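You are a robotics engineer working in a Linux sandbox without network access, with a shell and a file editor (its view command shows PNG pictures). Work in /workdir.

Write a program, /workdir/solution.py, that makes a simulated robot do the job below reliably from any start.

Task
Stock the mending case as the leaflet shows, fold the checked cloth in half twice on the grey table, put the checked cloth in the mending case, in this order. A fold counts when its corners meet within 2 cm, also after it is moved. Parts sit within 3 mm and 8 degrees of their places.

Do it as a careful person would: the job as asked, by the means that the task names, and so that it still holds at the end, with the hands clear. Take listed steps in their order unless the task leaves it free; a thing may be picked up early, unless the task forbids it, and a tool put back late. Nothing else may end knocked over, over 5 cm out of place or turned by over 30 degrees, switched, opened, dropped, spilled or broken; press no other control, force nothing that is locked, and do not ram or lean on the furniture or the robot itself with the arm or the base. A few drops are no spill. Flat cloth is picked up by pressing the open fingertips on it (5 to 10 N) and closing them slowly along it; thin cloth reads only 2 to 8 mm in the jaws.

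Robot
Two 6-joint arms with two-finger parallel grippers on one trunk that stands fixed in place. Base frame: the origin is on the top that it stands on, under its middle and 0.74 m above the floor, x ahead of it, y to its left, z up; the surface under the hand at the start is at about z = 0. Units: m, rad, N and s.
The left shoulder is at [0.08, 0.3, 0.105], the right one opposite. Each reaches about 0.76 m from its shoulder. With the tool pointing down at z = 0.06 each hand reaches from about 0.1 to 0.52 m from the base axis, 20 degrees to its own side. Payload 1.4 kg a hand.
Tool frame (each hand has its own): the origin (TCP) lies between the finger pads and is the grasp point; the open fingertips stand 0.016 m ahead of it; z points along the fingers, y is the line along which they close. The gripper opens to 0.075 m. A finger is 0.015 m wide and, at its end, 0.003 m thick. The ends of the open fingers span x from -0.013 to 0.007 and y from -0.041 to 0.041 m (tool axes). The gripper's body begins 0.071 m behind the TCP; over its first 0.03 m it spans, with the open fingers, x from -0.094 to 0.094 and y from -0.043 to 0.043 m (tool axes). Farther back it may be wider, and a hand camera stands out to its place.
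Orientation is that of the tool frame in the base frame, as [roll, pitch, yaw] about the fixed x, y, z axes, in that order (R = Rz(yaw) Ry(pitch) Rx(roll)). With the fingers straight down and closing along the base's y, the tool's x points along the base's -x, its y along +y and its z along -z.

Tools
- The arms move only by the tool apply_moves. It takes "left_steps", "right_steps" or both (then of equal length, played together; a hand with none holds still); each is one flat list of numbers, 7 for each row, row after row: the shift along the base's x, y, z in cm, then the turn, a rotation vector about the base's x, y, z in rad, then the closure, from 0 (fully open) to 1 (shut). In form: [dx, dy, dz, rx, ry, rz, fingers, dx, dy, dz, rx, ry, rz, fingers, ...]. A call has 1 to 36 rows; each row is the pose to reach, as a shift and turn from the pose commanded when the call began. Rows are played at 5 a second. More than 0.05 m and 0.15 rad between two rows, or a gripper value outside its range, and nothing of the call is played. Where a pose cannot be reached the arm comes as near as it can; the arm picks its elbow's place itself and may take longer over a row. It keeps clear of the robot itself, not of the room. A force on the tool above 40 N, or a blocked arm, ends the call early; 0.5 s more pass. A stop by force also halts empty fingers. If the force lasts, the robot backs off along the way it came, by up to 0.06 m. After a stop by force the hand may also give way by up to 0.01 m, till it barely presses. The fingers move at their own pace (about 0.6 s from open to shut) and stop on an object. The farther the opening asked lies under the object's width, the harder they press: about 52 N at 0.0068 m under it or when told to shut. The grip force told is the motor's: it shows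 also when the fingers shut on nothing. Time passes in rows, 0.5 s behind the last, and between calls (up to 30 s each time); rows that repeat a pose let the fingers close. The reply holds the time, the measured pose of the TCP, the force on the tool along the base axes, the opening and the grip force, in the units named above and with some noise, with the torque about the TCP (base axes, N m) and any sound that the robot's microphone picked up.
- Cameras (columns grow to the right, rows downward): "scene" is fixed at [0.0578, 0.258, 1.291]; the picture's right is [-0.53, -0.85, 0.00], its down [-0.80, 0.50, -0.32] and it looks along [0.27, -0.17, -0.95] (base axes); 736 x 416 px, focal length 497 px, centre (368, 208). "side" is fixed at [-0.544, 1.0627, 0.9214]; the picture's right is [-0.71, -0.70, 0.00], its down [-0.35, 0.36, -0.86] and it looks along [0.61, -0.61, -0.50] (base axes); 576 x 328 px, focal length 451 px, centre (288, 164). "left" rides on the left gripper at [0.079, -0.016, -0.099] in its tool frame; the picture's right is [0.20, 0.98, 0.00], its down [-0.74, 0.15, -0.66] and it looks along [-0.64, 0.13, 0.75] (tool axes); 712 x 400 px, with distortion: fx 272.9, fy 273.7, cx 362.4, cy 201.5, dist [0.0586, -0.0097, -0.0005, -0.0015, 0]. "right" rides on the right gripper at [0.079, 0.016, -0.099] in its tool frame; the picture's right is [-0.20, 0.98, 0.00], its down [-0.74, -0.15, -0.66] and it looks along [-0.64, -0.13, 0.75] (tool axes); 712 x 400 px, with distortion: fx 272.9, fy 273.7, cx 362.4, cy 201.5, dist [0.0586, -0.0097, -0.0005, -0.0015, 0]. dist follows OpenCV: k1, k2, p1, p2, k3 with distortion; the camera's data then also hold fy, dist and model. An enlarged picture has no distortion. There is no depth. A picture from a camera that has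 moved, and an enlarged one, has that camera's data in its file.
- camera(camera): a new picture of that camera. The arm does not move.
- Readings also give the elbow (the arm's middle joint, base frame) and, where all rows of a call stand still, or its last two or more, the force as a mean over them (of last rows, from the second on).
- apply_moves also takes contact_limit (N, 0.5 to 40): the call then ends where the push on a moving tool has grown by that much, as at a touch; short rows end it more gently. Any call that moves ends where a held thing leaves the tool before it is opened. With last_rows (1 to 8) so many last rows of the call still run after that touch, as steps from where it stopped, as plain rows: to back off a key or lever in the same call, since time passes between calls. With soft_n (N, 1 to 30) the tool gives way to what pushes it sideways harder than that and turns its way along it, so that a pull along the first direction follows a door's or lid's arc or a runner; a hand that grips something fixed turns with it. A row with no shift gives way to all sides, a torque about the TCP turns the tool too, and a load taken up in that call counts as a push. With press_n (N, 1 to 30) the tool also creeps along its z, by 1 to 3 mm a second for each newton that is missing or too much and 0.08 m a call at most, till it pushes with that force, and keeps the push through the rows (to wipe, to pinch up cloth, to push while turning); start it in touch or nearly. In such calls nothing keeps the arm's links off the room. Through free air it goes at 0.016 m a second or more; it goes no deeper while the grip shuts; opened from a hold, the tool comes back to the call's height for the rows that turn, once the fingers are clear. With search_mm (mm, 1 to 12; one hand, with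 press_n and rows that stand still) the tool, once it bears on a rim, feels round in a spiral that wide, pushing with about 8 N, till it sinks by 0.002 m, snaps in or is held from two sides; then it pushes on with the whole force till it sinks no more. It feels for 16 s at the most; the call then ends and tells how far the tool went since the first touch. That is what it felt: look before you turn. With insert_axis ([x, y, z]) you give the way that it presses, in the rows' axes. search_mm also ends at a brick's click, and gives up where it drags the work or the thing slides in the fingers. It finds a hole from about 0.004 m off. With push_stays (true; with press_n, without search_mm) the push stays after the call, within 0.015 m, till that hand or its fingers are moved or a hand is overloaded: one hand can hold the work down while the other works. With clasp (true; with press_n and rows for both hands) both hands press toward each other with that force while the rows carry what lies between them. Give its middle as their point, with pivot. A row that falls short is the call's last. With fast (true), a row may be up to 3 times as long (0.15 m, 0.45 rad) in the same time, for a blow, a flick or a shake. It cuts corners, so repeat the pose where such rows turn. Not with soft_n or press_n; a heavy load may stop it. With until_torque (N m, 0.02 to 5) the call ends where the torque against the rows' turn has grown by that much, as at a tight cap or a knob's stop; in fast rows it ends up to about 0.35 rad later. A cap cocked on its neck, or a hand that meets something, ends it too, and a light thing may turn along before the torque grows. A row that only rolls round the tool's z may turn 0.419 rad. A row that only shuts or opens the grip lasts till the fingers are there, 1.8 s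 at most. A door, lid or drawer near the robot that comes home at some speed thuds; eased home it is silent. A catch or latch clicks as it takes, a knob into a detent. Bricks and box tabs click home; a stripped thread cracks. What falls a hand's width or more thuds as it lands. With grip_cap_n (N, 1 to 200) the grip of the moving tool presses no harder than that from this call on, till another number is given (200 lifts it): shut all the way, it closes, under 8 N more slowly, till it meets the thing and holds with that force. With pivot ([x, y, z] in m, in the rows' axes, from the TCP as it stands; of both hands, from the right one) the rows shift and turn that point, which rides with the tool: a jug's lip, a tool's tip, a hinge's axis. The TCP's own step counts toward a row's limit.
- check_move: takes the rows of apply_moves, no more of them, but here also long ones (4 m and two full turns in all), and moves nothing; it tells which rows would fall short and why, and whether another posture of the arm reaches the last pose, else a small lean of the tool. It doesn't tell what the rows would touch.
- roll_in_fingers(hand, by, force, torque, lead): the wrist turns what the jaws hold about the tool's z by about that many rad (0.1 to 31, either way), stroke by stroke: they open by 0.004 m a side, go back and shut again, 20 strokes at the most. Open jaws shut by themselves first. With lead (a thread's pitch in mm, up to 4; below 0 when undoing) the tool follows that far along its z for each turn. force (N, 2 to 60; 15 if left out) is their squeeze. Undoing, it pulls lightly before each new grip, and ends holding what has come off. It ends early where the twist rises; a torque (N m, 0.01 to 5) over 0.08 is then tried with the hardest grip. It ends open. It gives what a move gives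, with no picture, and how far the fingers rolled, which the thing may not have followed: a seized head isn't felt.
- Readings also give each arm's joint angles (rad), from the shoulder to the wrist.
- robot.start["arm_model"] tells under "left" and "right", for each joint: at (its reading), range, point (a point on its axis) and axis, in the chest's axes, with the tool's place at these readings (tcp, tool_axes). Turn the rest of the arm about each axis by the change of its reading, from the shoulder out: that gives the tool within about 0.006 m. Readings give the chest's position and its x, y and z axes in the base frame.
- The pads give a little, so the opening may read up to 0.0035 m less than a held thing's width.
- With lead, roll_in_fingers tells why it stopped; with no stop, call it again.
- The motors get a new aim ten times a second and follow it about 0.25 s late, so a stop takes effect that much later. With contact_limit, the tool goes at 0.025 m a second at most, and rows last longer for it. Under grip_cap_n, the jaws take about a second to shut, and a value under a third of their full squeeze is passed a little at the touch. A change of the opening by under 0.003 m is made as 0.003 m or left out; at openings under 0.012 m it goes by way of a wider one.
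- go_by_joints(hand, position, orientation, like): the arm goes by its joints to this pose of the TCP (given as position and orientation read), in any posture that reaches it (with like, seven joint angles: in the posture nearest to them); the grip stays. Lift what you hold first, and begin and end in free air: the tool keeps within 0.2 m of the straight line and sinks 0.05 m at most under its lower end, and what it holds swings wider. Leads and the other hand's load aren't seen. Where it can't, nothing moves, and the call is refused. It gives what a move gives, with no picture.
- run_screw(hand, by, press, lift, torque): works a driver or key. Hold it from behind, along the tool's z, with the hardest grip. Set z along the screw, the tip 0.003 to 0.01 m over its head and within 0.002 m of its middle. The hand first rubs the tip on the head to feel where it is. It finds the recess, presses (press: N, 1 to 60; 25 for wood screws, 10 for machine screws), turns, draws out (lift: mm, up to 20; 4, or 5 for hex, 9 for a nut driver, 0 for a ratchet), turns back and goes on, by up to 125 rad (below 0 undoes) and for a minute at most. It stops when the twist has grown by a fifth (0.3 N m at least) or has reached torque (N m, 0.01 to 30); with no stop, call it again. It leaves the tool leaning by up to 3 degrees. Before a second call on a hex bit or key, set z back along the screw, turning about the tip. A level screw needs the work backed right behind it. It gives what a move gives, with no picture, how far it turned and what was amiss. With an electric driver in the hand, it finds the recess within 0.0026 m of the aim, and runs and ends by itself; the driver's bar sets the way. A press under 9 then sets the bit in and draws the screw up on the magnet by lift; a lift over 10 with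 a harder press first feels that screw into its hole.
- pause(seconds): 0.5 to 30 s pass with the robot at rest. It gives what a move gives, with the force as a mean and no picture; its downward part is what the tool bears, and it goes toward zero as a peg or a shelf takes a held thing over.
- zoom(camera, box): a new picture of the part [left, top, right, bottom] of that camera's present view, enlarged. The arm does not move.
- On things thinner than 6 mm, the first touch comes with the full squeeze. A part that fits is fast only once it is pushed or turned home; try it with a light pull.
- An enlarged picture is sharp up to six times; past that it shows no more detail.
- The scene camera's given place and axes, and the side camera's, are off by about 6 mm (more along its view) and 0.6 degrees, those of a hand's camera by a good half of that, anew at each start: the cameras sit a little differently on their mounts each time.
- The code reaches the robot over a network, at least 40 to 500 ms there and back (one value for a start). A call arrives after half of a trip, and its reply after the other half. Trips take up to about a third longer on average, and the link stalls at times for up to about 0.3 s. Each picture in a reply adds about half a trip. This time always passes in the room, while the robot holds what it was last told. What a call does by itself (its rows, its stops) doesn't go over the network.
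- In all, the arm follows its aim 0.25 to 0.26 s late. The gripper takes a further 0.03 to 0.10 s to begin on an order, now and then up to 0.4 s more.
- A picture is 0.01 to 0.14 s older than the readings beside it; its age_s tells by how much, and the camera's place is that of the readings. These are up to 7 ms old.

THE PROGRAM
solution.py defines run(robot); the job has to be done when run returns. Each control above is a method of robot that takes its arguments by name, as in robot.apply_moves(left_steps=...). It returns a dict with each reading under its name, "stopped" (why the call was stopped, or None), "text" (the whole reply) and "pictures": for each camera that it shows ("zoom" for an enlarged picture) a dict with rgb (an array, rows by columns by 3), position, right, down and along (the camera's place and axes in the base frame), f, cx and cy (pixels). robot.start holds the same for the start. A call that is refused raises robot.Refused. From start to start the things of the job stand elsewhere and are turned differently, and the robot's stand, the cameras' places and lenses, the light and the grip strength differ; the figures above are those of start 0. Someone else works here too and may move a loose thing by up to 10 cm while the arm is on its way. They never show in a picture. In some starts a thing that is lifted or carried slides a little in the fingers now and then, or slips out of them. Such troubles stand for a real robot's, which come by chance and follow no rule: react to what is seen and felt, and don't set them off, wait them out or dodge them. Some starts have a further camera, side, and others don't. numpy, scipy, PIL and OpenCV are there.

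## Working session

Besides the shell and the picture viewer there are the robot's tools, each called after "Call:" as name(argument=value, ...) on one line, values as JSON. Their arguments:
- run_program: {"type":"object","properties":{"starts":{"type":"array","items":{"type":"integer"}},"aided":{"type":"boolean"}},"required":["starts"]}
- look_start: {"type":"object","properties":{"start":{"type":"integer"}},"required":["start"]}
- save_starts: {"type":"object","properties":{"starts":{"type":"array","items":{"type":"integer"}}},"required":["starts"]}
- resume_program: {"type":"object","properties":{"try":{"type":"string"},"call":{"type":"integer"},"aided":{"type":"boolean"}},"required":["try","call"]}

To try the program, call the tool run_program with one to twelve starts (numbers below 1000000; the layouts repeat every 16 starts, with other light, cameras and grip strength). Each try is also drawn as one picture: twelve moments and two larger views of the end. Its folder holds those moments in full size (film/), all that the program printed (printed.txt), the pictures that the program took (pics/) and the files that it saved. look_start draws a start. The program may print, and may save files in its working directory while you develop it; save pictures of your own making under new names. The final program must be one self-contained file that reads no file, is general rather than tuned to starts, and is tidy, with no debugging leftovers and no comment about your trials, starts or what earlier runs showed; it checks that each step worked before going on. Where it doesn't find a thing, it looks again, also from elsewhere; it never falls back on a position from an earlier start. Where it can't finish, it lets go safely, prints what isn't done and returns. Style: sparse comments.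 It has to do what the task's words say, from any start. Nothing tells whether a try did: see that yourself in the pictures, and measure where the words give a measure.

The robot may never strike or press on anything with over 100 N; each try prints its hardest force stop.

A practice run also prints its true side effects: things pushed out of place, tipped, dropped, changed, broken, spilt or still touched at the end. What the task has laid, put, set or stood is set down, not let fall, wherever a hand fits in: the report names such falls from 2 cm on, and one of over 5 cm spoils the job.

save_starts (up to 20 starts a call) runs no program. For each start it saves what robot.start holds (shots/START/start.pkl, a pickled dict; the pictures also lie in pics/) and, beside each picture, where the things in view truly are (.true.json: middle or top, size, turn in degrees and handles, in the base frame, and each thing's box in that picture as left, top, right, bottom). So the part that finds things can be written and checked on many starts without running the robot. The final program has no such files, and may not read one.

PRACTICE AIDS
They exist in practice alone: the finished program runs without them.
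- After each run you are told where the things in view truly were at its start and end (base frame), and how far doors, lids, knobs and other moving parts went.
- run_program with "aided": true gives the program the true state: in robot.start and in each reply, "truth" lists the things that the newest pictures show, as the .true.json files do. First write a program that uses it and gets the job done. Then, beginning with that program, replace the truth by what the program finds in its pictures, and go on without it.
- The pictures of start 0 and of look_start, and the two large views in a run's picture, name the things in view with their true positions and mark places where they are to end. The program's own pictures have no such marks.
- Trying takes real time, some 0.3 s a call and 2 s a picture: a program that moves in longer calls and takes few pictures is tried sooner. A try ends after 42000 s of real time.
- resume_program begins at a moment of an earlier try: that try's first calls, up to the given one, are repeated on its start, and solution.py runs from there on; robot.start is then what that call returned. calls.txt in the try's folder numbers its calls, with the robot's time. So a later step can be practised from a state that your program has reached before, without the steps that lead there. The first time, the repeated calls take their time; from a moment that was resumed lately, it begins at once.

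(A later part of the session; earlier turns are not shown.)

```bash
cd /workdir && cat src/3_room.py
```

```text
# --------------------------------------------------------------- obstacles

def box_distance(points, low, high):
    beyond = np.maximum(np.subtract(low, points), points - high)
    return norm(np.maximum(beyond, 0)) + np.minimum(beyond.max(-1), 0)


def rod_distance(points, foot, axis, radius, length):
    along = (points - foot) @ axis
    aside = np.sqrt(np.maximum(((points - foot) ** 2).sum(-1) - along ** 2, 0)) - radius
    beyond = np.maximum(-along, along - length)
    return (np.hypot(np.maximum(aside, 0), np.maximum(beyond, 0))
            + np.minimum(np.maximum(aside, beyond), 0))


def body_distance(points):
    """Distance to the robot's fixed parts."""
    near = [rod_distance(points, np.array([-.015, 0, 0]), Z, .05, .1),
            rod_distance(points, np.array([-.015, 0, .05]), unit(Z - .15 * X), .04, .9)]
    near += [box_distance(points - flat(place(root)), [-.036, -.1, 0], [.036, .1, .075]) for root in ROOTS.values()]
    return np.min(near, 0)


def self_clearance(side, joints, balls):
    """Room between a hand and the robot's body, its own shoulder and its upper arm."""
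    frames = links(ROOTS[side], joints)
    shoulder = ROOTS[side] @ pose(0 * Z, rot(np.outer(joints[:, 0], Z)))
    points = [apply(frame, balls[:, :3]) for frame in
              (frames[3], inverse(shoulder) @ frames[3], inverse(frames[0]) @ frames[3])]
    near = [body_distance(points[0]),
            box_distance(points[1], [-.04, -.03, -.03], [.06, .03, .027]),
            box_distance(points[2], [-.044, -.026, -.03], [.044, .026, .264])]
    return (np.min(near, 0) - balls[:, 3]).min(-1)


def case_distance(points):
    """Distance to the case, for points in its frame."""
    mirrored = np.stack([points[..., 0], abs(points[..., 1]), points[..., 2]], -1)
    boxes = [([CASE_FRONT, -1, 0], [TRAY_FRONT, CASE_SIDE, BOARD]),
             ([TRAY_FRONT, -1, 0], [CASE_BACK, CASE_SIDE, TRAY_FLOOR]),
             ([TRAY_FRONT, -1, 0], [TRAY_FRONT + WALL, CASE_SIDE, WALL_TOP]),
             ([CASE_BACK - WALL, -1, 0], [CASE_BACK, CASE_SIDE, WALL_TOP]),
             ([TRAY_FRONT, CASE_SIDE - WALL, 0], [CASE_BACK, CASE_SIDE, WALL_TOP])]
    radii = {'needle tube': .0115, 'thimble': .007, **dict.fromkeys(THREADS, .003)}
    return np.min([box_distance(mirrored, *box) for box in boxes]
                  + [rod_distance(points, flat(np.array(SEATS[name][:3])), Z, radius, SEATS[name][2])
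                     for name, radius in radii.items()], 0)


TABLE_HALF = np.array([.4, .6, 0])
LEAFLET = np.array([[0, .21, 0], [0, -.21, 0], [.098, -.21, .285], [.098, .21, .285]])


def best_fitting(merit, *stages):
    """Grid search for x, y and yaw, each stage round the best of the one before."""
    best = np.zeros(3)
    for axes in stages:
        states = best + grid(*axes)
        merits = np.concatenate([merit(planar(some)) for some in np.array_split(states, 20)])
        best = states[merits.argmax()]
    return planar(best), merits.max()


def find_table(view):
    points, tangents = border(rectangle(-TABLE_HALF[0], TABLE_HALF[0], TABLE_HALF[1], 0), 50)

    def merit(frames):
        agreement, shown = alignment(view, apply(frames, points), tangents)
        return (agreement * shown).mean(1)
    return best_fitting(merit, (np.arange(.15, .4, .005), span(.26, .005), [0]),
                        (span(.006, .002), span(.006, .002), span(.015, .005)))


def find_leaflet(view):
    points, tangents = border(LEAFLET, 14)
    inward = unit(np.cross(np.cross(tangents, LEAFLET.mean(0) - points), tangents))
    light = np.log(view.soft.mean(2) + 10)
    drawings = grid([.3], np.linspace(-.17, .17, 9), np.linspace(.04, .2, 5))
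    drawings[:, 0] = drawings[:, 2] * LEAFLET[2, 0] / LEAFLET[2, 2]

    def merit(frames):
        inner, outer = (view.project(apply(frames, points + k * inward)) for k in (.004, -.008))
        step = np.clip((lookup(light, inner) - lookup(light, outer)) / .2, -1, 1)
        drawn = lookup(view.colour('wood') * view.free, view.project(apply(frames, drawings))).mean(1)
        return (step * view.shows(outer)).mean(1) + np.minimum(drawn, .25)
    return best_fitting(merit, (np.arange(.4, .7, .007), span(.6, .012), span(.3, .04)),
                        (span(.008, .002), span(.012, .002), span(.04, .01)))


class Room:
    """What stands where, as far as it has been seen."""

    def __init__(self):
        self.table = self.leaflet = self.case = None
        self.parts = []

    def on_table(self, points, margin=0.):
        return (abs(apply(inverse(self.table), points)) < TABLE_HALF - margin)[..., :2].all(-1)

    def grounded(self, points):
        """The points let down onto the table or the case."""
        x, y, _ = np.moveaxis(apply(inverse(self.case), points), -1, 0)
        inside = (CASE_FRONT < x) & (x < CASE_BACK) & (abs(y) < CASE_SIDE)
        return flat(points) + np.multiply.outer(inside * np.where(x < TRAY_FRONT, BOARD, TRAY_FLOOR), Z)

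    def far_distance(self, points):
        """Distance to the leaflet and to the walls that may stand behind and beside the table."""
        local = apply(inverse(self.table), points)
        walls = np.minimum(TABLE_HALF[0] - local[..., 0], TABLE_HALF[1] + .04 - abs(local[..., 1]))
        if self.leaflet is None:
            return walls
        local = apply(inverse(self.leaflet), points)
        slope = unit(LEAFLET[2] - LEAFLET[1])
        local[..., 0] = local[..., 0] * slope[2] - local[..., 2] * slope[0]
        return np.minimum(walls, box_distance(local, [0, -.21, -1], [.15, .21, .29]))

    def distance(self, points, without=None):
        near = self.far_distance(points)
        low = points[..., 2] < .12
        things = [part.distance(points[low]) for part in self.parts if part is not without]
        if self.case is not None:
            things.append(case_distance(apply(inverse(self.case), points[low])))
        near[low] = np.min([near[low]] + things, 0)
        return near

    def in_sight(self, part, eyes):
        """From which places nothing stands before the part."""
        rays = part.middle + unit(eyes - part.middle)[:, None] * np.arange(.02, .16, .01)[:, None]
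        return np.minimum(self.distance(rays, part), body_distance(rays)).min(1) > .008

    def free_spots(self, step):
        spots = self.grounded(apply(self.table, grid(span(TABLE_HALF[0], step), span(TABLE_HALF[1], step), [0])))
        above = spots + .004 * Z
        near = [self.far_distance(above), body_distance(above), case_distance(apply(inverse(self.case), above))]
        return spots[np.min(near, 0) > .002]
```

```bash
cd /workdir && cat > t83.py <<'E'
import sys,glob,json,numpy as np,cv2
run=sys.argv[1]; P=np.array(eval(sys.argv[2])); lo,hi=int(sys.argv[3]),int(sys.argv[4])
fs=sorted(glob.glob(f'runs/{run}/pics/*.json'),key=lambda f:int(f.split('/')[-1].split('_')[0]))
print(len(fs), fs[-1])
ims=[]
for f in fs:
    n=int(f.split('/')[-1].split('_')[0])
    if not lo<=n<=hi: continue
    p=json.load(open(f)); R=np.array([p['right'],p['down'],p['along']]); l=R@(P-p['position'])
    if l[2]<.02: continue
    u=p['cx']+p['f']*l[0]/l[2]; v=p['cy']+p['f']*l[1]/l[2]
    im=cv2.imread(f[:-5]+'.png')
    if 0<u<im.shape[1] and 0<v<im.shape[0]:
        cv2.circle(im,(int(u),int(v)),int(p['f']*.05/l[2]),(0,0,255),1)
        im=cv2.resize(im,(480,270)); cv2.putText(im,f"{n} d={l[2]:.2f} s={p['f']/l[2]:.0f}",(5,18),0,.55,(0,255,255),1); ims.append(im)
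print(len(ims))
if len(ims)>16: ims=[ims[int(i)] for i in np.linspace(0,len(ims)-1,16)]
while len(ims)%4: ims.append(0*ims[0])
cv2.imwrite('v/a.png',np.vstack([np.hstack(ims[i:i+4]) for i in range(0,len(ims),4)]))
E
python3 t83.py 162_start308 "[.007,-.447,.03]" 80 420
```

```text
235 runs/162_start308/pics/753_zoom.json
20
```

View /workdir/v/a.png

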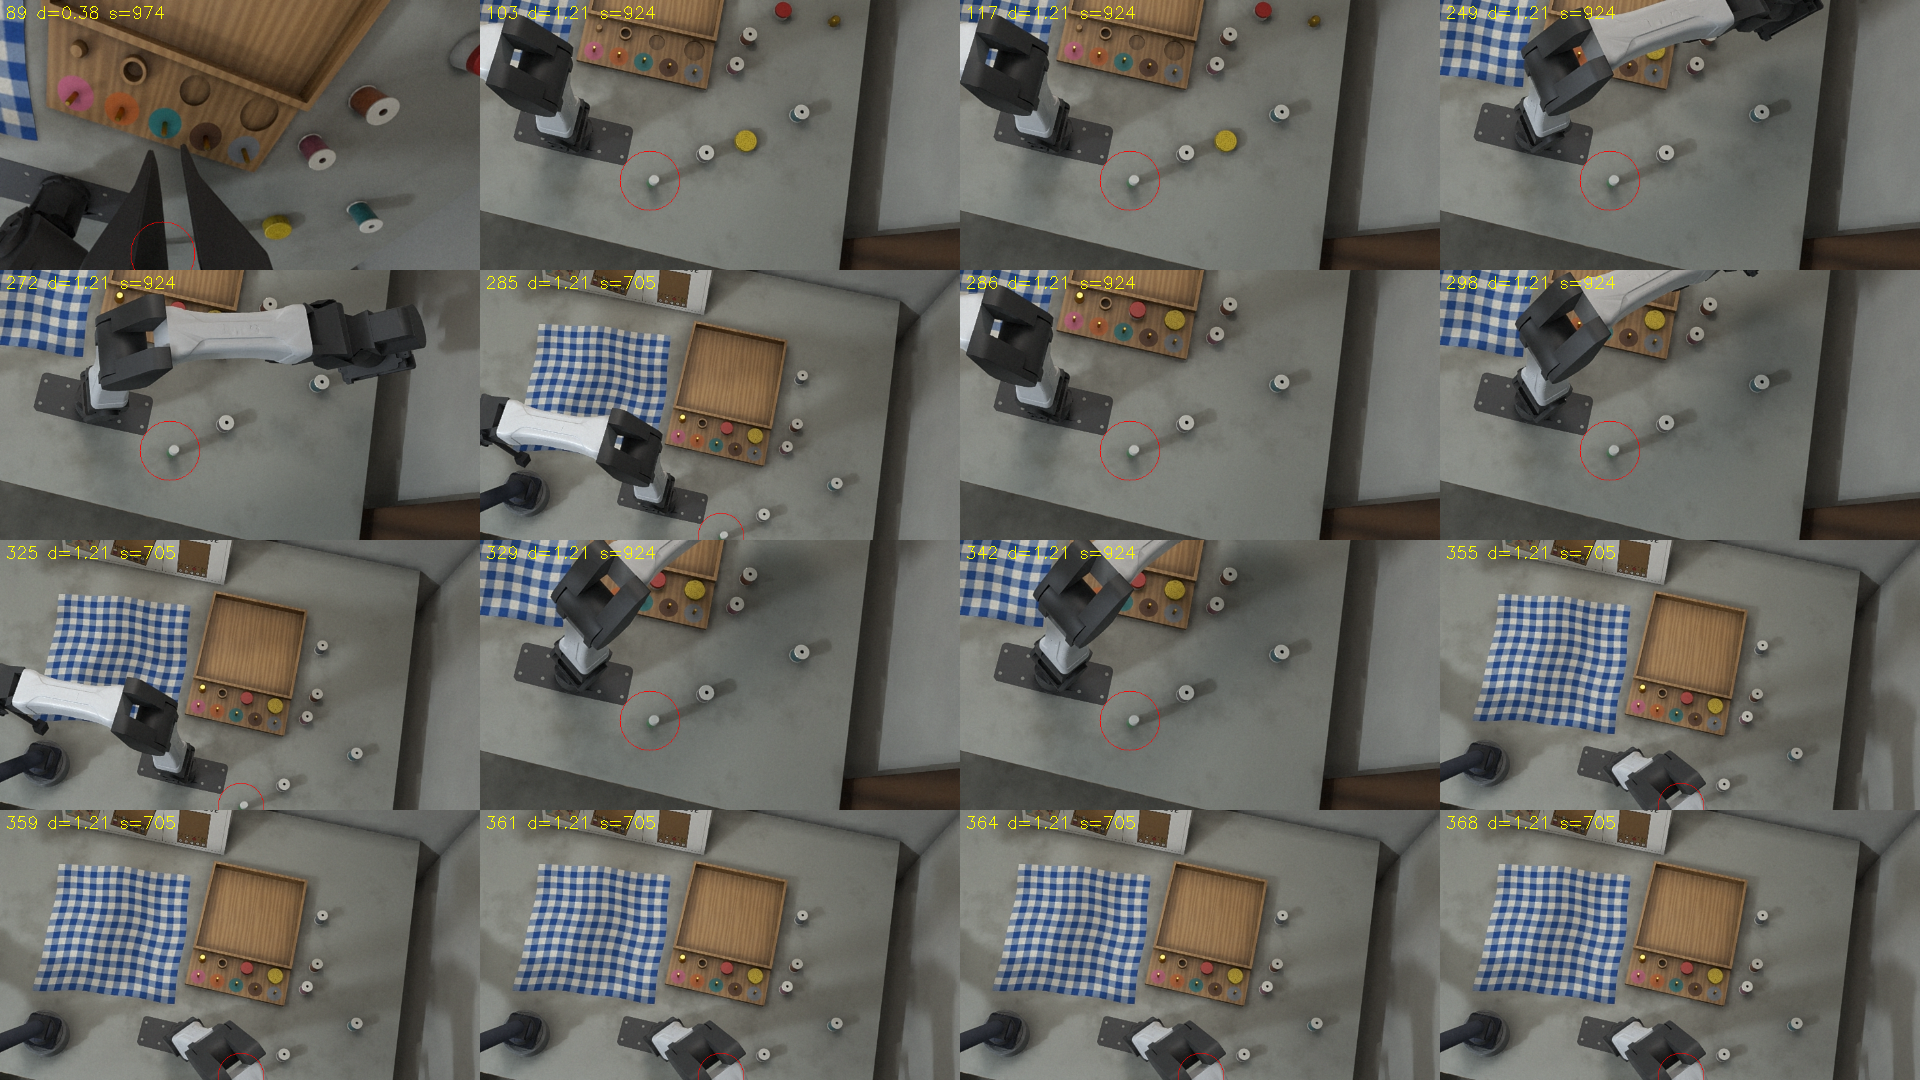

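```bash
cd /workdir && W=190 ./lg 163_start310 | awk '$1>=85 && $1<=240' | grep -v "in case\|TIGHT" | head -60
```

```text
86 110s move r 21 [310.8 0.1 152.6] F [-1.7, -3.0, -1.2] gap 0.015 0.0 head pan, tilt: [0.162, 1.093]
89 115s move r 16 [315.1 -351.2 173.4] F [3.6, -0.6, 2.9] gap 0.015 0.0 head pan, tilt: [0.162, 1.093]
90 118s move r 15 [145.2 -434. 160.2] F [1.4, -0.6, 1.1] gap 0.015 0.0 head pan, tilt: [0.162, 1.093]
93 123s move r 17 [284.2 -456.6 297.7] F [-0.5, -0.2, -2.2] gap 0.015 0.0 head pan, tilt: [0.162, 1.093]
97 129s move r 17 [599. -239.3 135.8] F [-9.8, 0.2, -3.8] gap 0.015 0.1 head pan, tilt: [0.162, 1.093]
98 129s STATE pin
100 133s move r 17 [258.6 -264.9 112. ] F [2.2, 0.9, 0.3] gap 0.015 0.1 head pan, tilt: [0.162, 1.093]
101 133s inspected pin pot[237.2 -302.5 0. ][0. 0. 1.]0.84 [pin pot[234.2 -303.5 0. ][0. 0. 1.]0.80]
101 133s grasp [-0.0733 -0.253 0.8617 -0.6902 0.0392 0.4322] lean 0.1 0.057
102 137s move r 4 [257.2 -265. 112.5] F [2.2, 0.9, 1.2] gap 0.057 0.1 head pan, tilt: [0.162, 1.093]
104 140s move r 10 [228.9 -301.4 78. ] F [1.9, 0.9, 0.9] gap 0.057 0.0 head pan, tilt: [0.162, 1.093]
106 140s noted brown[136.6 -377. 0. ][0. 0. 1.]0.81
107 140s sighted pin pot[234.2 -303.5 0. ][0. 0. 1.]0.80 pin pot[236.2 -303. 0. ][0. 0. 1.]0.83 pin pot[236.5 -303.1 -0.7][0. -0. 1.]0.89
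108 142s move r 2 [231.7 -301.3 74.7] F [0.8, 1.0, 0.6] gap 0.057 0.2 head pan, tilt: [0.162, 1.093]
109 145s move r 15 [234.7 -302.3 26.5] F [-0.5, 0.0, 0.1] gap 0.057 0.0 head pan, tilt: [0.162, 1.093]
110 145s sighted pin pot[236.5 -303.1 -0.7][0. -0. 1.]0.80 pin pot[236. -302.6 -0.7][0. -0. 1.]0.84 pin pot[235.3 -302.4 0. ][0. -0. 1.]0.79
110 145s grasp miss [0.2763 -0.6003 1.7581]
112 149s move r 3 [234.7 -302.5 26.5] F [-0.9, -0.8, 0.0] gap 0.028 22.1 head pan, tilt: [0.162, 1.093]
113 149s held pin pot[1.7 -0.1 26. ][-0.1 -0. -1. ]0.97
114 150s move r 4 [233.5 -301.8 45.8] F [-1.1, -0.8, -1.8] gap 0.028 21.7 head pan, tilt: [0.162, 1.093]
116 154s move r 11 [301.1 -154.9 57.7] F [0.8, -1.0, 1.0] gap 0.028 21.4 head pan, tilt: [0.162, 1.093]
119 157s move r 11 [298.4 -155.8 40.1] F [0.3, 1.3, -0.7] gap 0.028 21.7 head pan, tilt: [0.162, 1.093]
122 160s move r 11 [300. -156.1 40. ] F [0.7, -0.2, 0.3] gap 0.028 21.7 head pan, tilt: [0.162, 1.093]
123 163s move r 13 [300.2 -155.9 31.6] F [-0.1, 0.0, 0.0] gap 0.028 21.2 head pan, tilt: [0.162, 1.093]
125 163s PECKS pin pot 1
126 165s move r 8 [300. -156.2 30.6] F [0.1, -0.8, 2.5] gap 0.028 21.8 head pan, tilt: [0.162, 1.093]
129 167s move r 2 [300.1 -156.4 30.7] F [-1.4, -0.8, 0.4] gap 0.028 21.6 head pan, tilt: [0.162, 1.093]
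130 168s move r 5 [299.9 -156.3 30.7] F [-1.4, -0.6, 0.1] gap 0.039 0.0 head pan, tilt: [0.162, 1.093]
132 170s move r 7 [295.1 -157.9 79.2] F [0.8, -0.4, -2.1] gap 0.039 0.1 head pan, tilt: [0.162, 1.093]
134 170s SEATED pin pot[301.3 -156. 5. ][-0. -0. 1.]0.79 [-0.0453 -0.1337 -0.0272]
134 170s STATE tape
136 174s move r 14 [459.8 -425. 167.6] F [-2.0, 0.2, -1.0] gap 0.039 0.1 head pan, tilt: [0.162, 1.093]
140 181s move r 22 [388.4 -10.1 116.4] F [-2.6, -1.3, -1.0] gap 0.039 0.1 head pan, tilt: [0.162, 1.093]
143 185s move r 13 [116. 14.3 154.2] F [1.5, 2.8, 0.7] gap 0.039 0.0 head pan, tilt: [0.162, 1.093]
146 191s move r 23 [463.7 -424.5 165.7] F [2.9, -0.2, 0.7] gap 0.039 0.1 head pan, tilt: [0.162, 1.093]
150 196s move r 12 [627.6 -260.1 121. ] F [-7.1, 0.9, -2.8] gap 0.039 0.0 head pan, tilt: [0.162, 1.093]
153 202s move r 24 [160.6 -397.5 177.6] F [-0.4, 0.1, 1.9] gap 0.039 0.1 head pan, tilt: [0.162, 1.093]
156 206s move r 19 [329. -488.8 436.8] F [-0.7, 0.5, -3.4] gap 0.039 0.0 head pan, tilt: [0.162, 1.093]
160 213s move r 23 [453.9 -31.5 128.4] F [-1.8, -1.1, 1.1] gap 0.039 0.0 head pan, tilt: [0.162, 1.093]
163 217s move r 13 [162.9 50.4 129.9] F [0.3, 2.3, 0.1] gap 0.039 0.0 head pan, tilt: [0.162, 1.093]
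164 217s TROUBLE tape measure Trouble('it was not found') [('find', 1492)]
167 223s move r 14 [429.2 -197.3 288.5] F [1.7, 1.9, 0.6] gap 0.039 0.1 head pan, tilt: [0.162, 1.093]
168 226s move r 13 [333.6 -488.7 438.5] F [1.1, 0.2, 1.7] gap 0.039 0.0 head pan, tilt: [0.162, 1.093]
169 226s NOTE case moved 0.3647
171 229s move r 14 [475.5 -365.5 176.3] F [-0.9, -0.9, 1.9] gap 0.039 0.1 head pan, tilt: [0.162, 1.093]
173 229s noted tape measure[529.5 -287.3 19.6][-0.44 -0.9 0.03]0.42
175 236s move r 10 [474.5 -289.1 108.7] F [-0.6, -0.8, 2.6] gap 0.039 0.1 head pan, tilt: [0.162, 1.093]
176 236s inspected tape measure[529.5 -287.3 19.6][-0.44 -0.9 0.03]0.42 [tape measure[541.4 -308.9 14.9][-0.75 0.35 0.56]0.53, tape measure[515.7 -284.6 18. ][-0.53 -0.85 0.02]0.36, thimble[
176 236s grasp [-0.017 0.8364 -0.5548 -0.4487 0.0916 0.4889] lean 0.2 0.064
177 240s move r 4 [474.8 -289.8 107.6] F [-0.1, 0.0, 0.5] gap 0.064 0.2 head pan, tilt: [0.162, 1.093]
179 242s move r 8 [526.2 -300.1 84.1] F [-1.6, 0.0, 0.4] gap 0.064 0.1 head pan, tilt: [0.162, 1.093]
182 242s sighted tape measure[541.4 -308.9 14.9][-0.75 0.35 0.56]0.53 tape measure[551.3 -313.4 10.4][-0.59 0.34 0.73]0.81 tape measure[556.2 -315.9 6. ][-0.59 0.34 0.73]0.66
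183 244s move r 3 [543.8 -304.9 69.9] F [-7.8, 1.2, -2.6] gap 0.064 0.1 head pan, tilt: [0.162, 1.093]
184 247s move r 15 [549.2 -312.2 24.8] F [-5.2, 0.6, -0.9] gap 0.064 0.1 head pan, tilt: [0.162, 1.093]
185 247s sighted tape measure[556.2 -315.9 6. ][-0.59 0.34 0.73]0.53 tape measure[554.9 -317.1 3.9][-0.57 0.34 0.74]0.72 tape measure[557.1 -317.1 2.1][-0.58 0.34 0.74]0.51
185 247s grasp miss [1.4 0.5 -5. ]
186 250s move r 11 [549.6 -313.2 17.5] F [-0.4, 0.0, -0.2] gap 0.064 0.0 head pan, tilt: [0.162, 1.093]
187 250s sighted tape measure[557.1 -317.1 2.1][-0.58 0.34 0.74]0.53 tape measure[561.2 -319.9 0. ][-0.8 0.14 0.59]0.74 tape measure[564.3 -320.4 -2.6][-0.8 0.14 0.59]0.46
187 250s grasp miss [7.8 1. -5.1]
188 254s move r 11 [559.2 -318.3 17.3] F [1.8, 0.2, 2.1] gap 0.064 0.1 head pan, tilt: [0.162, 1.093]
```

```bash
cd /workdir && python3 t83.py 163_start310 "[.555,-.318,.01]" 80 225
```

```text
291 runs/163_start310/pics/844_zoom.json
21
```

View /workdir/v/a.png

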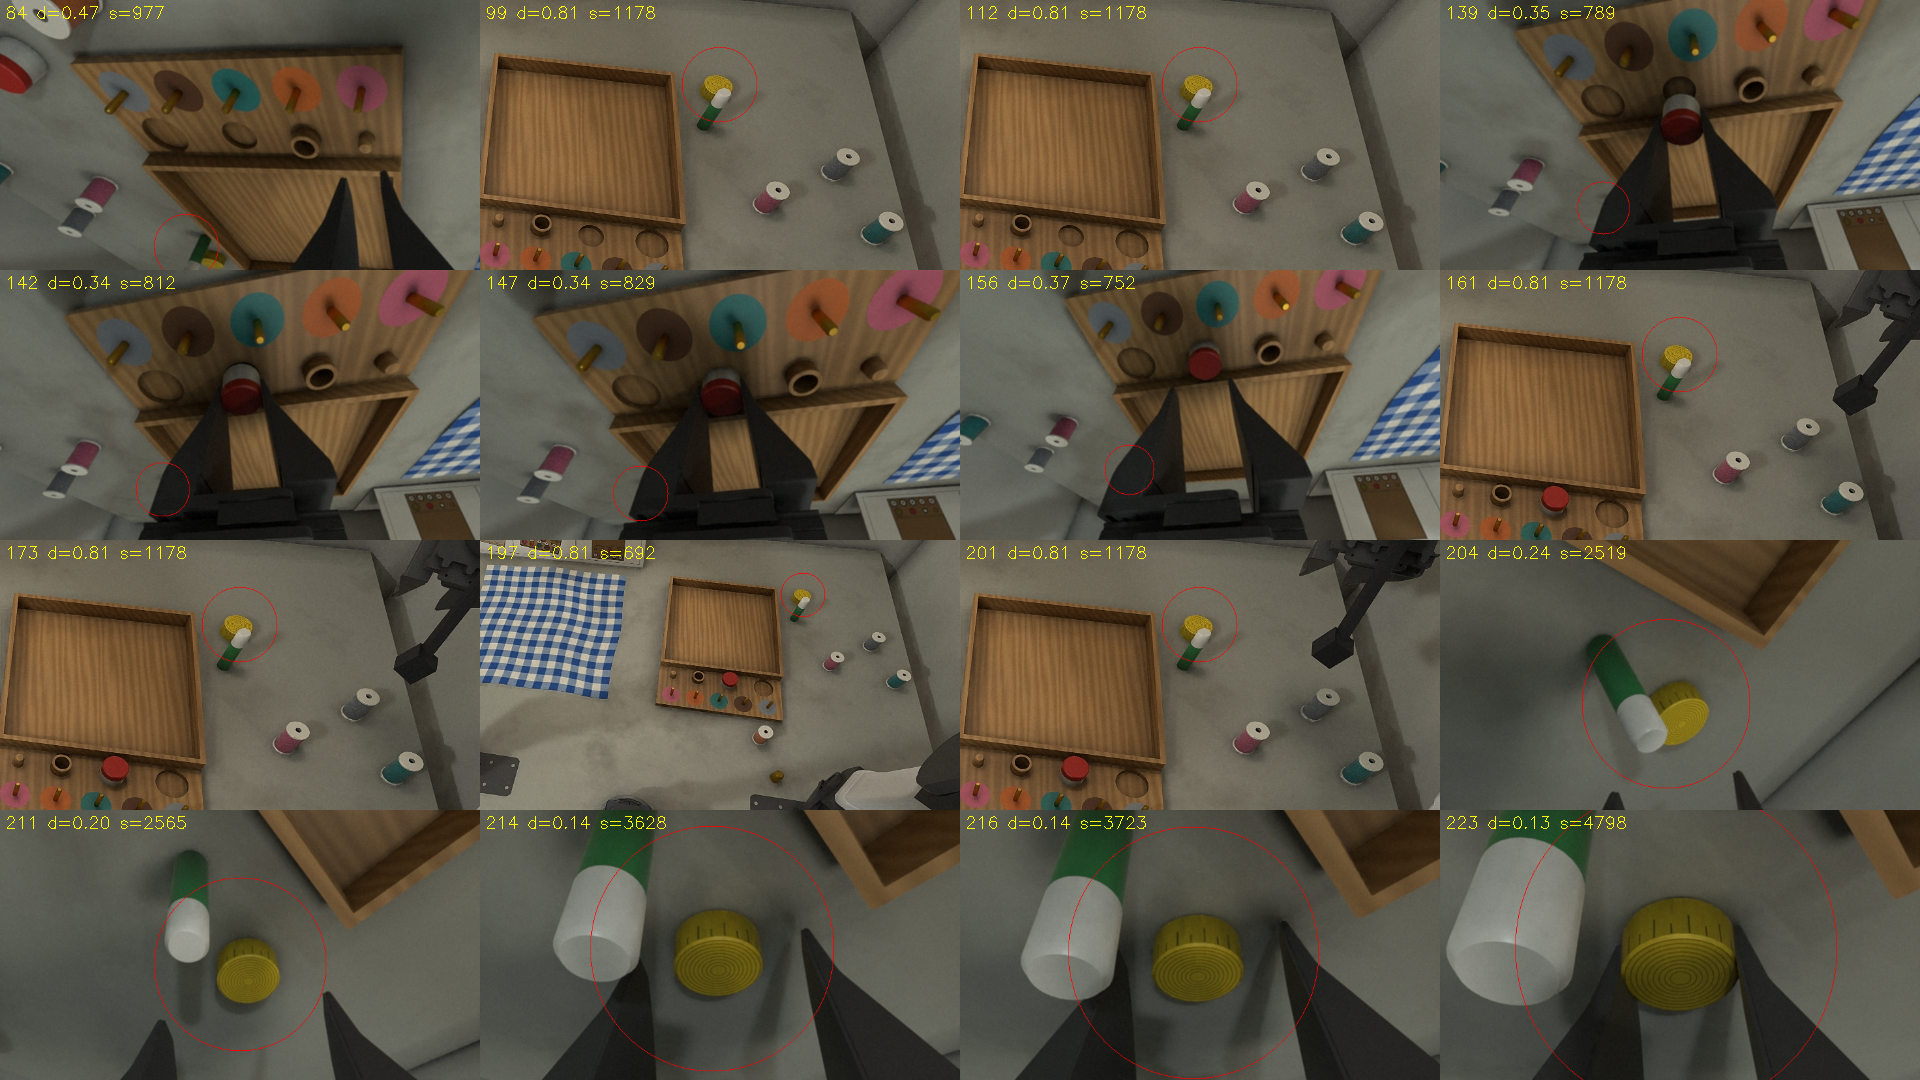

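```bash
cd /workdir && grep -n "pause" runs/162_start309/calls.txt runs/162_start310/calls.txt | cut -d: -f1,3 | tr '\n' ' '; grep -v "zoom\|check_move\|apply_moves$\|pause\|camera" runs/162_start309/calls.txt | head; python3 t83.py 162_start309 "[.302,-.226,.01]" 165 235
```

```text
runs/162_start309/calls.txt:178 301.3 s pause runs/162_start309/calls.txt:197 349.3 s pause runs/162_start309/calls.txt:213 377.4 s pause runs/162_start309/calls.txt:252 463.0 s pause runs/162_start309/calls.txt:274 503.5 s pause runs/162_start309/calls.txt:297 540.5 s pause runs/162_start309/calls.txt:319 576.8 s pause runs/162_start309/calls.txt:341 613.6 s pause runs/162_start309/calls.txt:360 642.2 s pause runs/162_start309/calls.txt:388 692.1 s pause runs/162_start310/calls.txt:168 239.5 s pause runs/162_start310/calls.txt:195 284.1 s pause runs/162_start310/calls.txt:211 307.0 s pause runs/162_start310/calls.txt:231 333.6 s pause runs/162_start310/calls.txt:298 426.2 s pause runs/162_start310/calls.txt:473 646.2 s pause runs/162_start310/calls.txt:483 660.4 s pause runs/162_start310/calls.txt:532 741.3 s pause runs/162_start310/calls.txt:553 792.4 s pause runs/162_start310/calls.txt:570 823.1 s pause runs/162_start310/calls.txt:584 849.4 s pause runs/162_start310/calls.txt:598 875.9 s pause runs/162_start310/calls.txt:612 903.1 s pause runs/162_start310/calls.txt:620 931.0 s pause runs/162_start310/calls.txt:624 943.8 s pause 275 504.6 s go_by_joints
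389 693.1 s go_by_joints
291 runs/162_start309/pics/946_zoom.json
26
```

View /workdir/v/a.png

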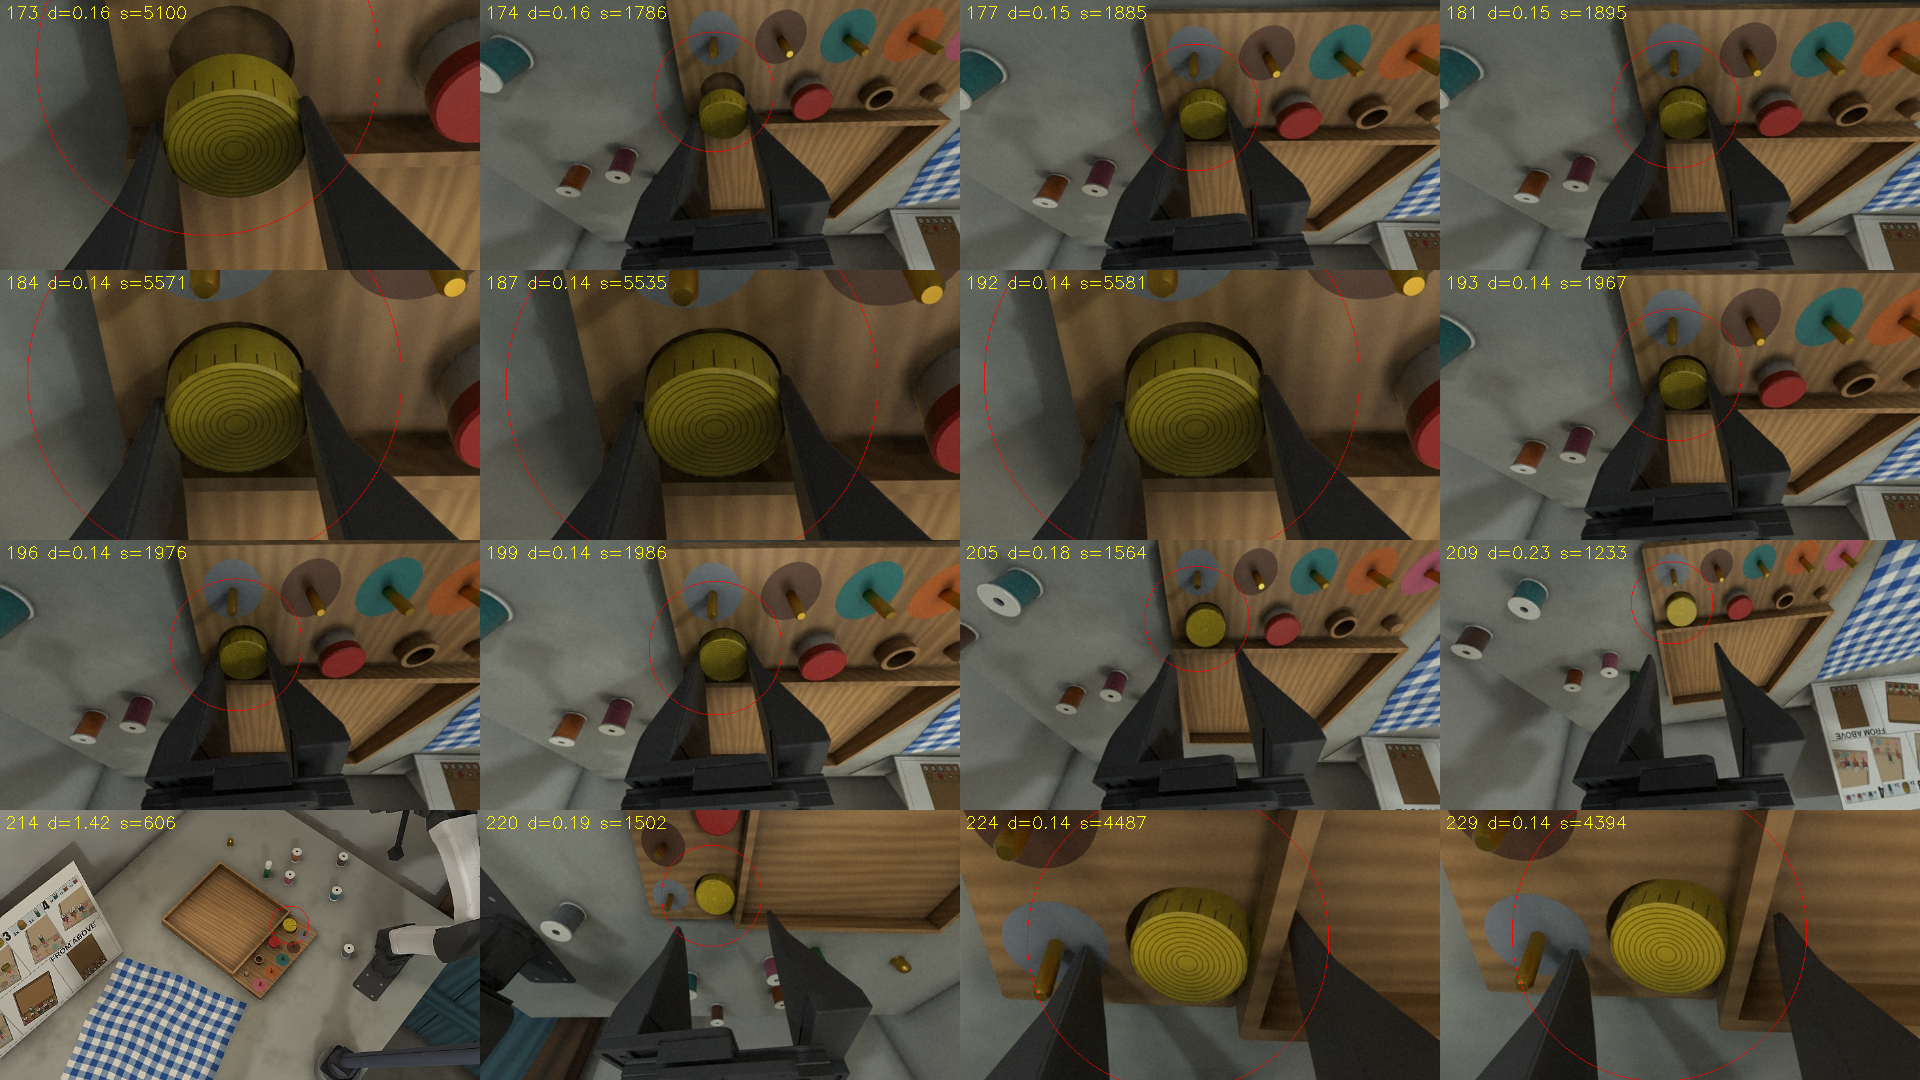

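```bash
cd /workdir && ls runs/162_start310/pics | grep png | awk -F_ '{printf "%s ", $1}' | cut -c400-900; python3 t83.py 162_start310 "[.261,-.142,.03]" 490 600
```

```text
6 297 299 300 302 303 306 307 309 310 314 315 317 318 321 322 324 325 329 330 332 333 335 339 342 350 355 356 359 362 367 368 370 371 374 375 377 378 383 384 387 393 394 397 399 402 407 408 410 411 415 416 418 419 424 425 428 433 434 438 441 445 446 448 449 452 453 455 456 461 462 466 471 472 475 477 480 484 485 487 488 491 492 495 496 498 499 501 502 504 505 507 508 512 513 517 518 522 527 528 532 535 538 543 546 549 550 553 556 559 560 564 569 572 573 576 579 584 587 588 592 597 598 601 608 609
341 runs/162_start310/pics/1050_zoom.json
33
```

View /workdir/v/a.png

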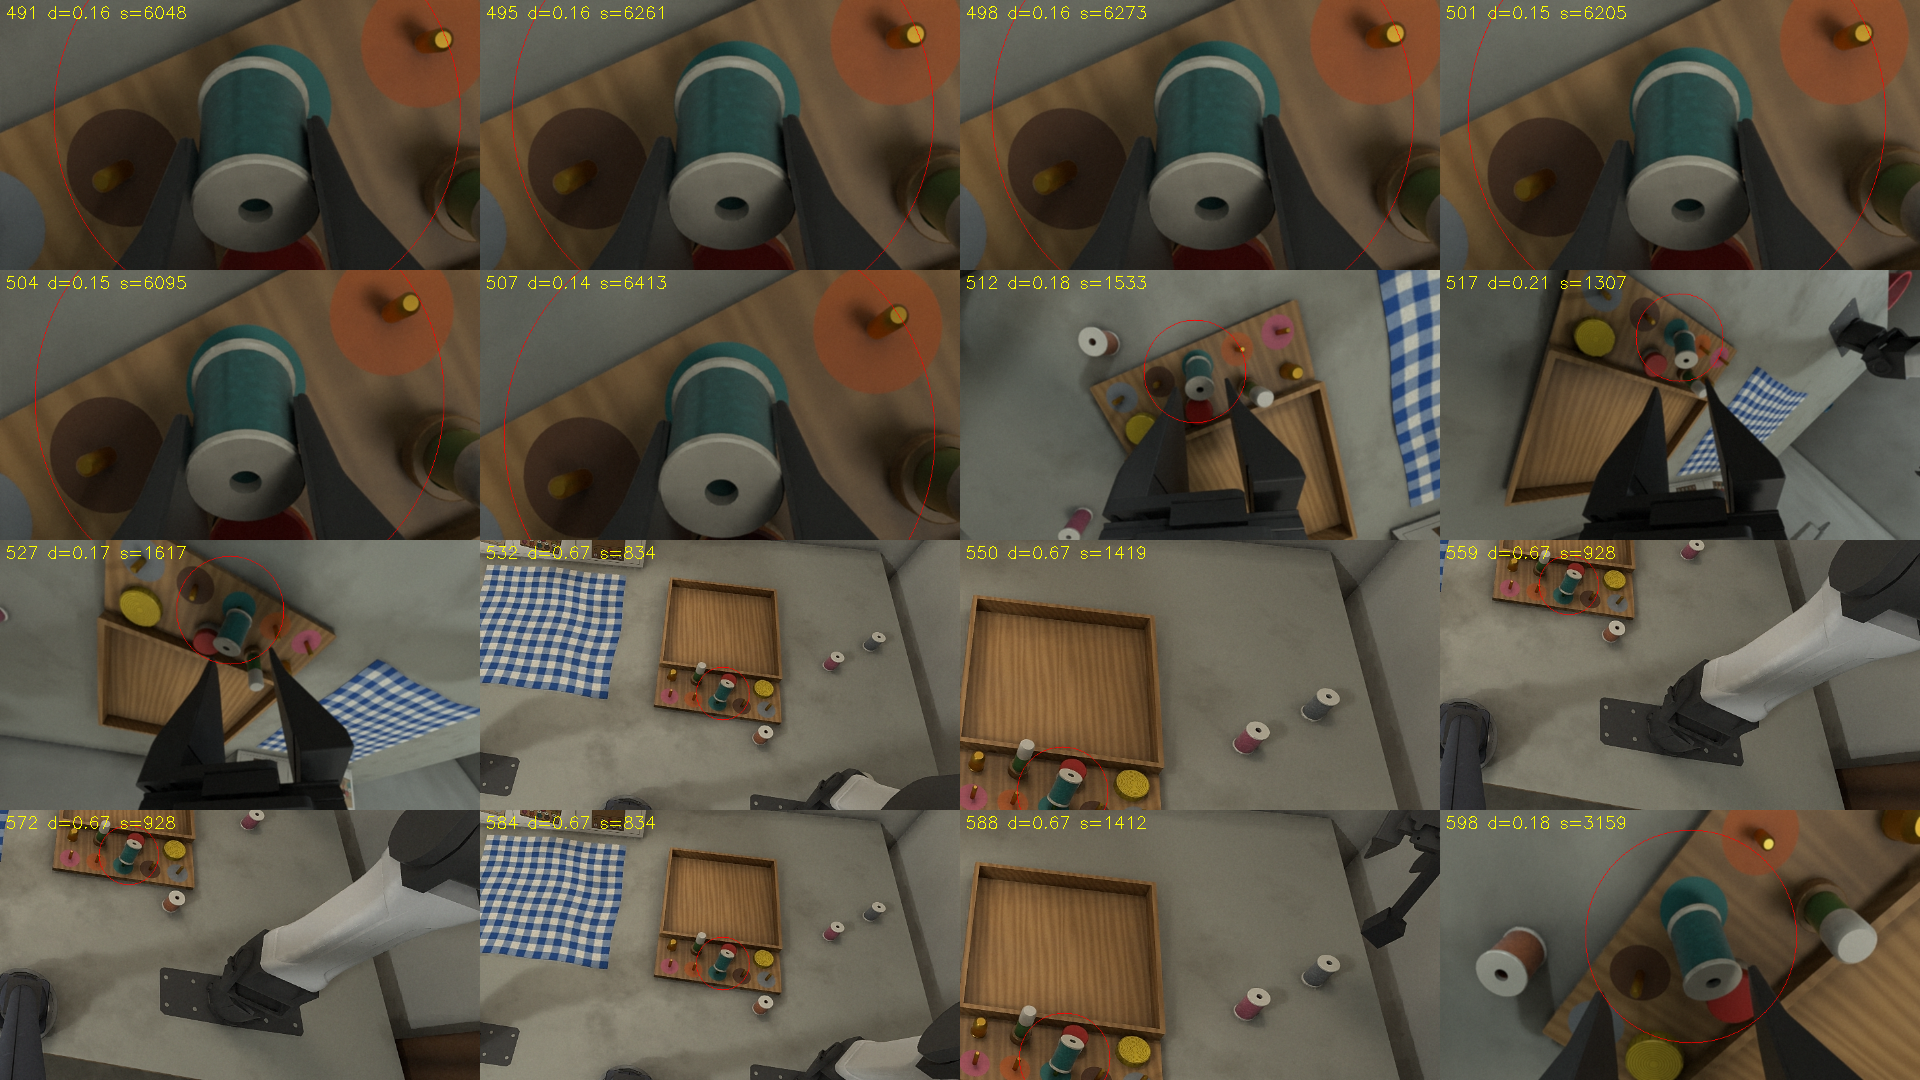

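```bash
cd /workdir && sed -n 140,295p src/2_vision.py
```

```text
                 * np.maximum(1 - .75 * (offsets / reach) ** 2, 0))
        best = np.arange(len(points)), merit.argmax(1)
        before, peak, after = before[best], peak[best], after[best]
        offset = offsets[best[1]] + .25 * (before - after) / np.minimum(before - 2 * peak + after, -1e-6)
        found = (merit[best] > .018 * self.level) & self.shows(pixels)
        return found, (pixels + across * offset[:, None])[found], across[found]


def ring(centre, radius, count):
    angles = np.arange(count) * 2 * PI / count
    out = np.c_[np.cos(angles), np.sin(angles), 0 * angles]
    return centre + radius * out, np.cross(Z, out)


def stretch(start, end, count):
    points = np.linspace(start, end, count + 2)[1:-1]
    return points, np.tile(unit(np.subtract(end, start)), (count, 1))


def border(corners, count):
    sides = [stretch(a, b, count) for a, b in zip(corners, np.roll(corners, -1, 0))]
    return np.vstack([side[0] for side in sides]), np.vstack([side[1] for side in sides])


def rectangle(low_x, high_x, half_y, height):
    return np.array([[low_x, -half_y, height], [high_x, -half_y, height],
                     [high_x, half_y, height], [low_x, half_y, height]])


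def planar(states):
    """Frames on the table from rows of x, y and yaw."""
    return pose(flat(states), rot(np.multiply.outer(states[..., 2], Z)))


def alignment(view, points, tangents):
    """How well the picture's edges run along an outline, point by point."""
    pixels = view.project(points)
    along = unit(view.project(points + 1e-4 * tangents) - pixels)
    grain = lookup(view.grain, pixels)
    agreement = (grain[..., 0] * (along[..., 1] ** 2 - along[..., 0] ** 2)
                 - grain[..., 1] * 2 * along[..., 0] * along[..., 1])
    return agreement, view.shows(pixels)


# ---------------------------------------------------------------- the case

# The case's frame lies on the table under the middle peg, with x towards the tray.
BOARD, WALL_TOP, TRAY_FLOOR = .011, .026, .005
CASE_FRONT, CASE_BACK, CASE_SIDE, TRAY_FRONT, WALL = -.023, .297, .117, .063, .006
TRAY_MIDDLE = np.array([.18, 0, TRAY_FLOOR])
THREADS = ('pink', 'orange', 'teal', 'brown', 'grey')
DISC_RGB = np.array([[165, 82, 110], [180, 95, 48], [52, 118, 112], [84, 56, 46], [88, 90, 90]])
WOOD_RGB = np.array([130, 93, 57])
# x, y, height of the mouth, height of the part's foot when home
SEATS = {name: (0, .09 - .045 * i, .034, BOARD) for i, name in enumerate(THREADS)}
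SEATS.update({'pin pot': (.041, -.016, BOARD, .005), 'tape measure': (.041, -.084, BOARD, .005),
              'needle tube': (.042, .042, .023, .005), 'thimble': (.042, .09, .023, BOARD)})


def case_marks():
    """Edges on the case: points, tangents, colour steps, the side that hides them, importance."""
    marks = []

    def add(outline, step=0 * X, hidden_from=0 * X, main=False):
        marks.append(np.hstack([*outline, np.tile([*step, *hidden_from, main], (len(outline[0]), 1))]))

    for name, rgb in zip(THREADS, DISC_RGB):
        add(ring([0, SEATS[name][1], .0112], .01697, 48), WOOD_RGB - rgb, main=True)
        add(ring([0, SEATS[name][1], .034], .00185, 8))
    for name, radius, count in (('pin pot', .01435, 30), ('tape measure', .01835, 36),
                                ('needle tube', .0113, 20), ('needle tube', .0082, 20),
                                ('thimble', .0046, 12)):
        add(ring(SEATS[name][:3], radius, count))
    board, tray = rectangle(CASE_FRONT, .05, CASE_SIDE, BOARD), rectangle(TRAY_FRONT, CASE_BACK, CASE_SIDE, WALL_TOP)
    for corners, i, count in ((board, 3, 36), (board, 0, 12), (board, 2, 12), (tray, 0, 30), (tray, 1, 24), (tray, 2, 30)):
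        points, tangents = stretch(corners[i], corners[i - 3], count)
        outward = np.cross(tangents[0], Z)
        add((points, tangents), [-1, 0, 1], outward, True)
        add((flat(points), tangents), [-1, 0, 1], -outward, True)
    add(stretch(tray[3], tray[0], 30), -np.ones(3))
    add(stretch(tray[3] + WALL * X, tray[0] + WALL * X, 30), np.ones(3))
    return np.vstack(marks)


CASE_MARKS = case_marks()


def case_likeness(view, frames):
    """How well the picture's colours agree with a case at each of the frames."""
    def share(colour, points):
        pixels = view.project(apply(frames, points))
        return np.where(view.shows(pixels), lookup(view.colour(colour), pixels), .25).mean(1)

    discs = [share(name + ' disc', ring([0, SEATS[name][1], BOARD], .012, 6)[0]) for name in THREADS]
    inside = np.vstack([border(rectangle(-.019, .28, .112, BOARD), 7)[0],
                        grid([.021, .06], np.linspace(-.1, .1, 5), [BOARD])])
    wood = share('wood', inside) - share('wood', border(rectangle(-.04, .33, .15, BOARD), 5)[0])
    return np.average([*discs, wood], 0, [1, 1, 1, 1, .4, 2])


def find_case(view):
    """The case's rough frame anywhere on the table, or None."""
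    spots = grid(np.arange(-.1, .75, .008), np.arange(-.85, .85, .008), [BOARD])
    pixels = view.project(spots)
    states = []
    for name in ('teal', 'pink'):
        strength = lookup(view.colour(name + ' disc'), pixels) * view.shows(pixels)
        for spot, yaw in product(spots[np.argsort(-strength)[:40]], span(PI, .07)):
            states.append(flat(spot - rot(yaw * Z) @ Y * SEATS[name][1]) + yaw * Z)
    best = states[case_likeness(view, planar(np.array(states))).argmax()]
    frames = planar(best + grid(span(.012, .002), span(.012, .002), span(.08, .02)))
    merit = case_likeness(view, frames)
    dev('case likeness', merit.max())  #D
    return frames[merit.argmax()] if merit.max() > .45 else None


def spot_case(view, case):
    """The case's rough frame in a view whose own frame may be some degrees off."""
    def frames(changes):
        return pose(view.eye + changes[..., :3], rot(changes[..., 3:])) @ pose(-view.eye) @ case

    random = np.random.default_rng(0)
    changes = random.normal(0, np.repeat([.015, .06], 3), (6000, 6))
    for _ in range(7):
        best = changes[np.argsort(-case_likeness(view, frames(changes)))[:40]]
        changes = random.multivariate_normal(best.mean(0), 1.5 * np.cov(best.T), 1200)
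    return frames(best.mean(0))


def fit_case(view, case, doubt=.004, blockers=()):
    """The camera's frame in the case's frame, fitted to the case's edges; None if they don't fit."""
    local = inverse(case) @ view.frame
    given, guess = view.frame, local.copy()
    marks = CASE_MARKS[((place(local) - CASE_MARKS[:, :3]) * CASE_MARKS[:, 9:12]).sum(1) <= 0]
    for part in blockers:
        marks = marks[~part.hides(apply(case, marks[:, :3]), view.eye)]
    reaches = [r for r in (.012, .008, .005, .003) if r <= 2 * doubt] + [.002, .0012, .0008]
    for reach in reaches:
        used = marks[marks[:, 12] > 0] if reach > .002 else marks
        view.frame = local
        shown = view.shows(view.project(used[:, :3])).sum()
        found, pixels, across = view.edges(used[:, :3], used[:, 3:6], reach, used[:, 6:9])
        noise = max(.4, reach * np.median(view.scale(used[:, :3])) / 4)
        view.frame = given
        if found.sum() < 40:
            return None

        def misses(change):
            frame = nudged(local, change)
            miss = ((view.project(used[found, :3], frame) - pixels) * across).sum(1)
            return np.r_[miss / noise, (place(frame) - place(guess)) / doubt]
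        fit = least_squares(misses, np.zeros(6), loss='cauchy', x_scale=.003, max_nfev=15)
        local = nudged(local, fit.x)
    good = (abs(fit.fun[:-3]) * noise < .8).sum()
    dev('case fit', good, shown, level=2)  #D
    return local if good > max(60, .62 * shown) else None
```

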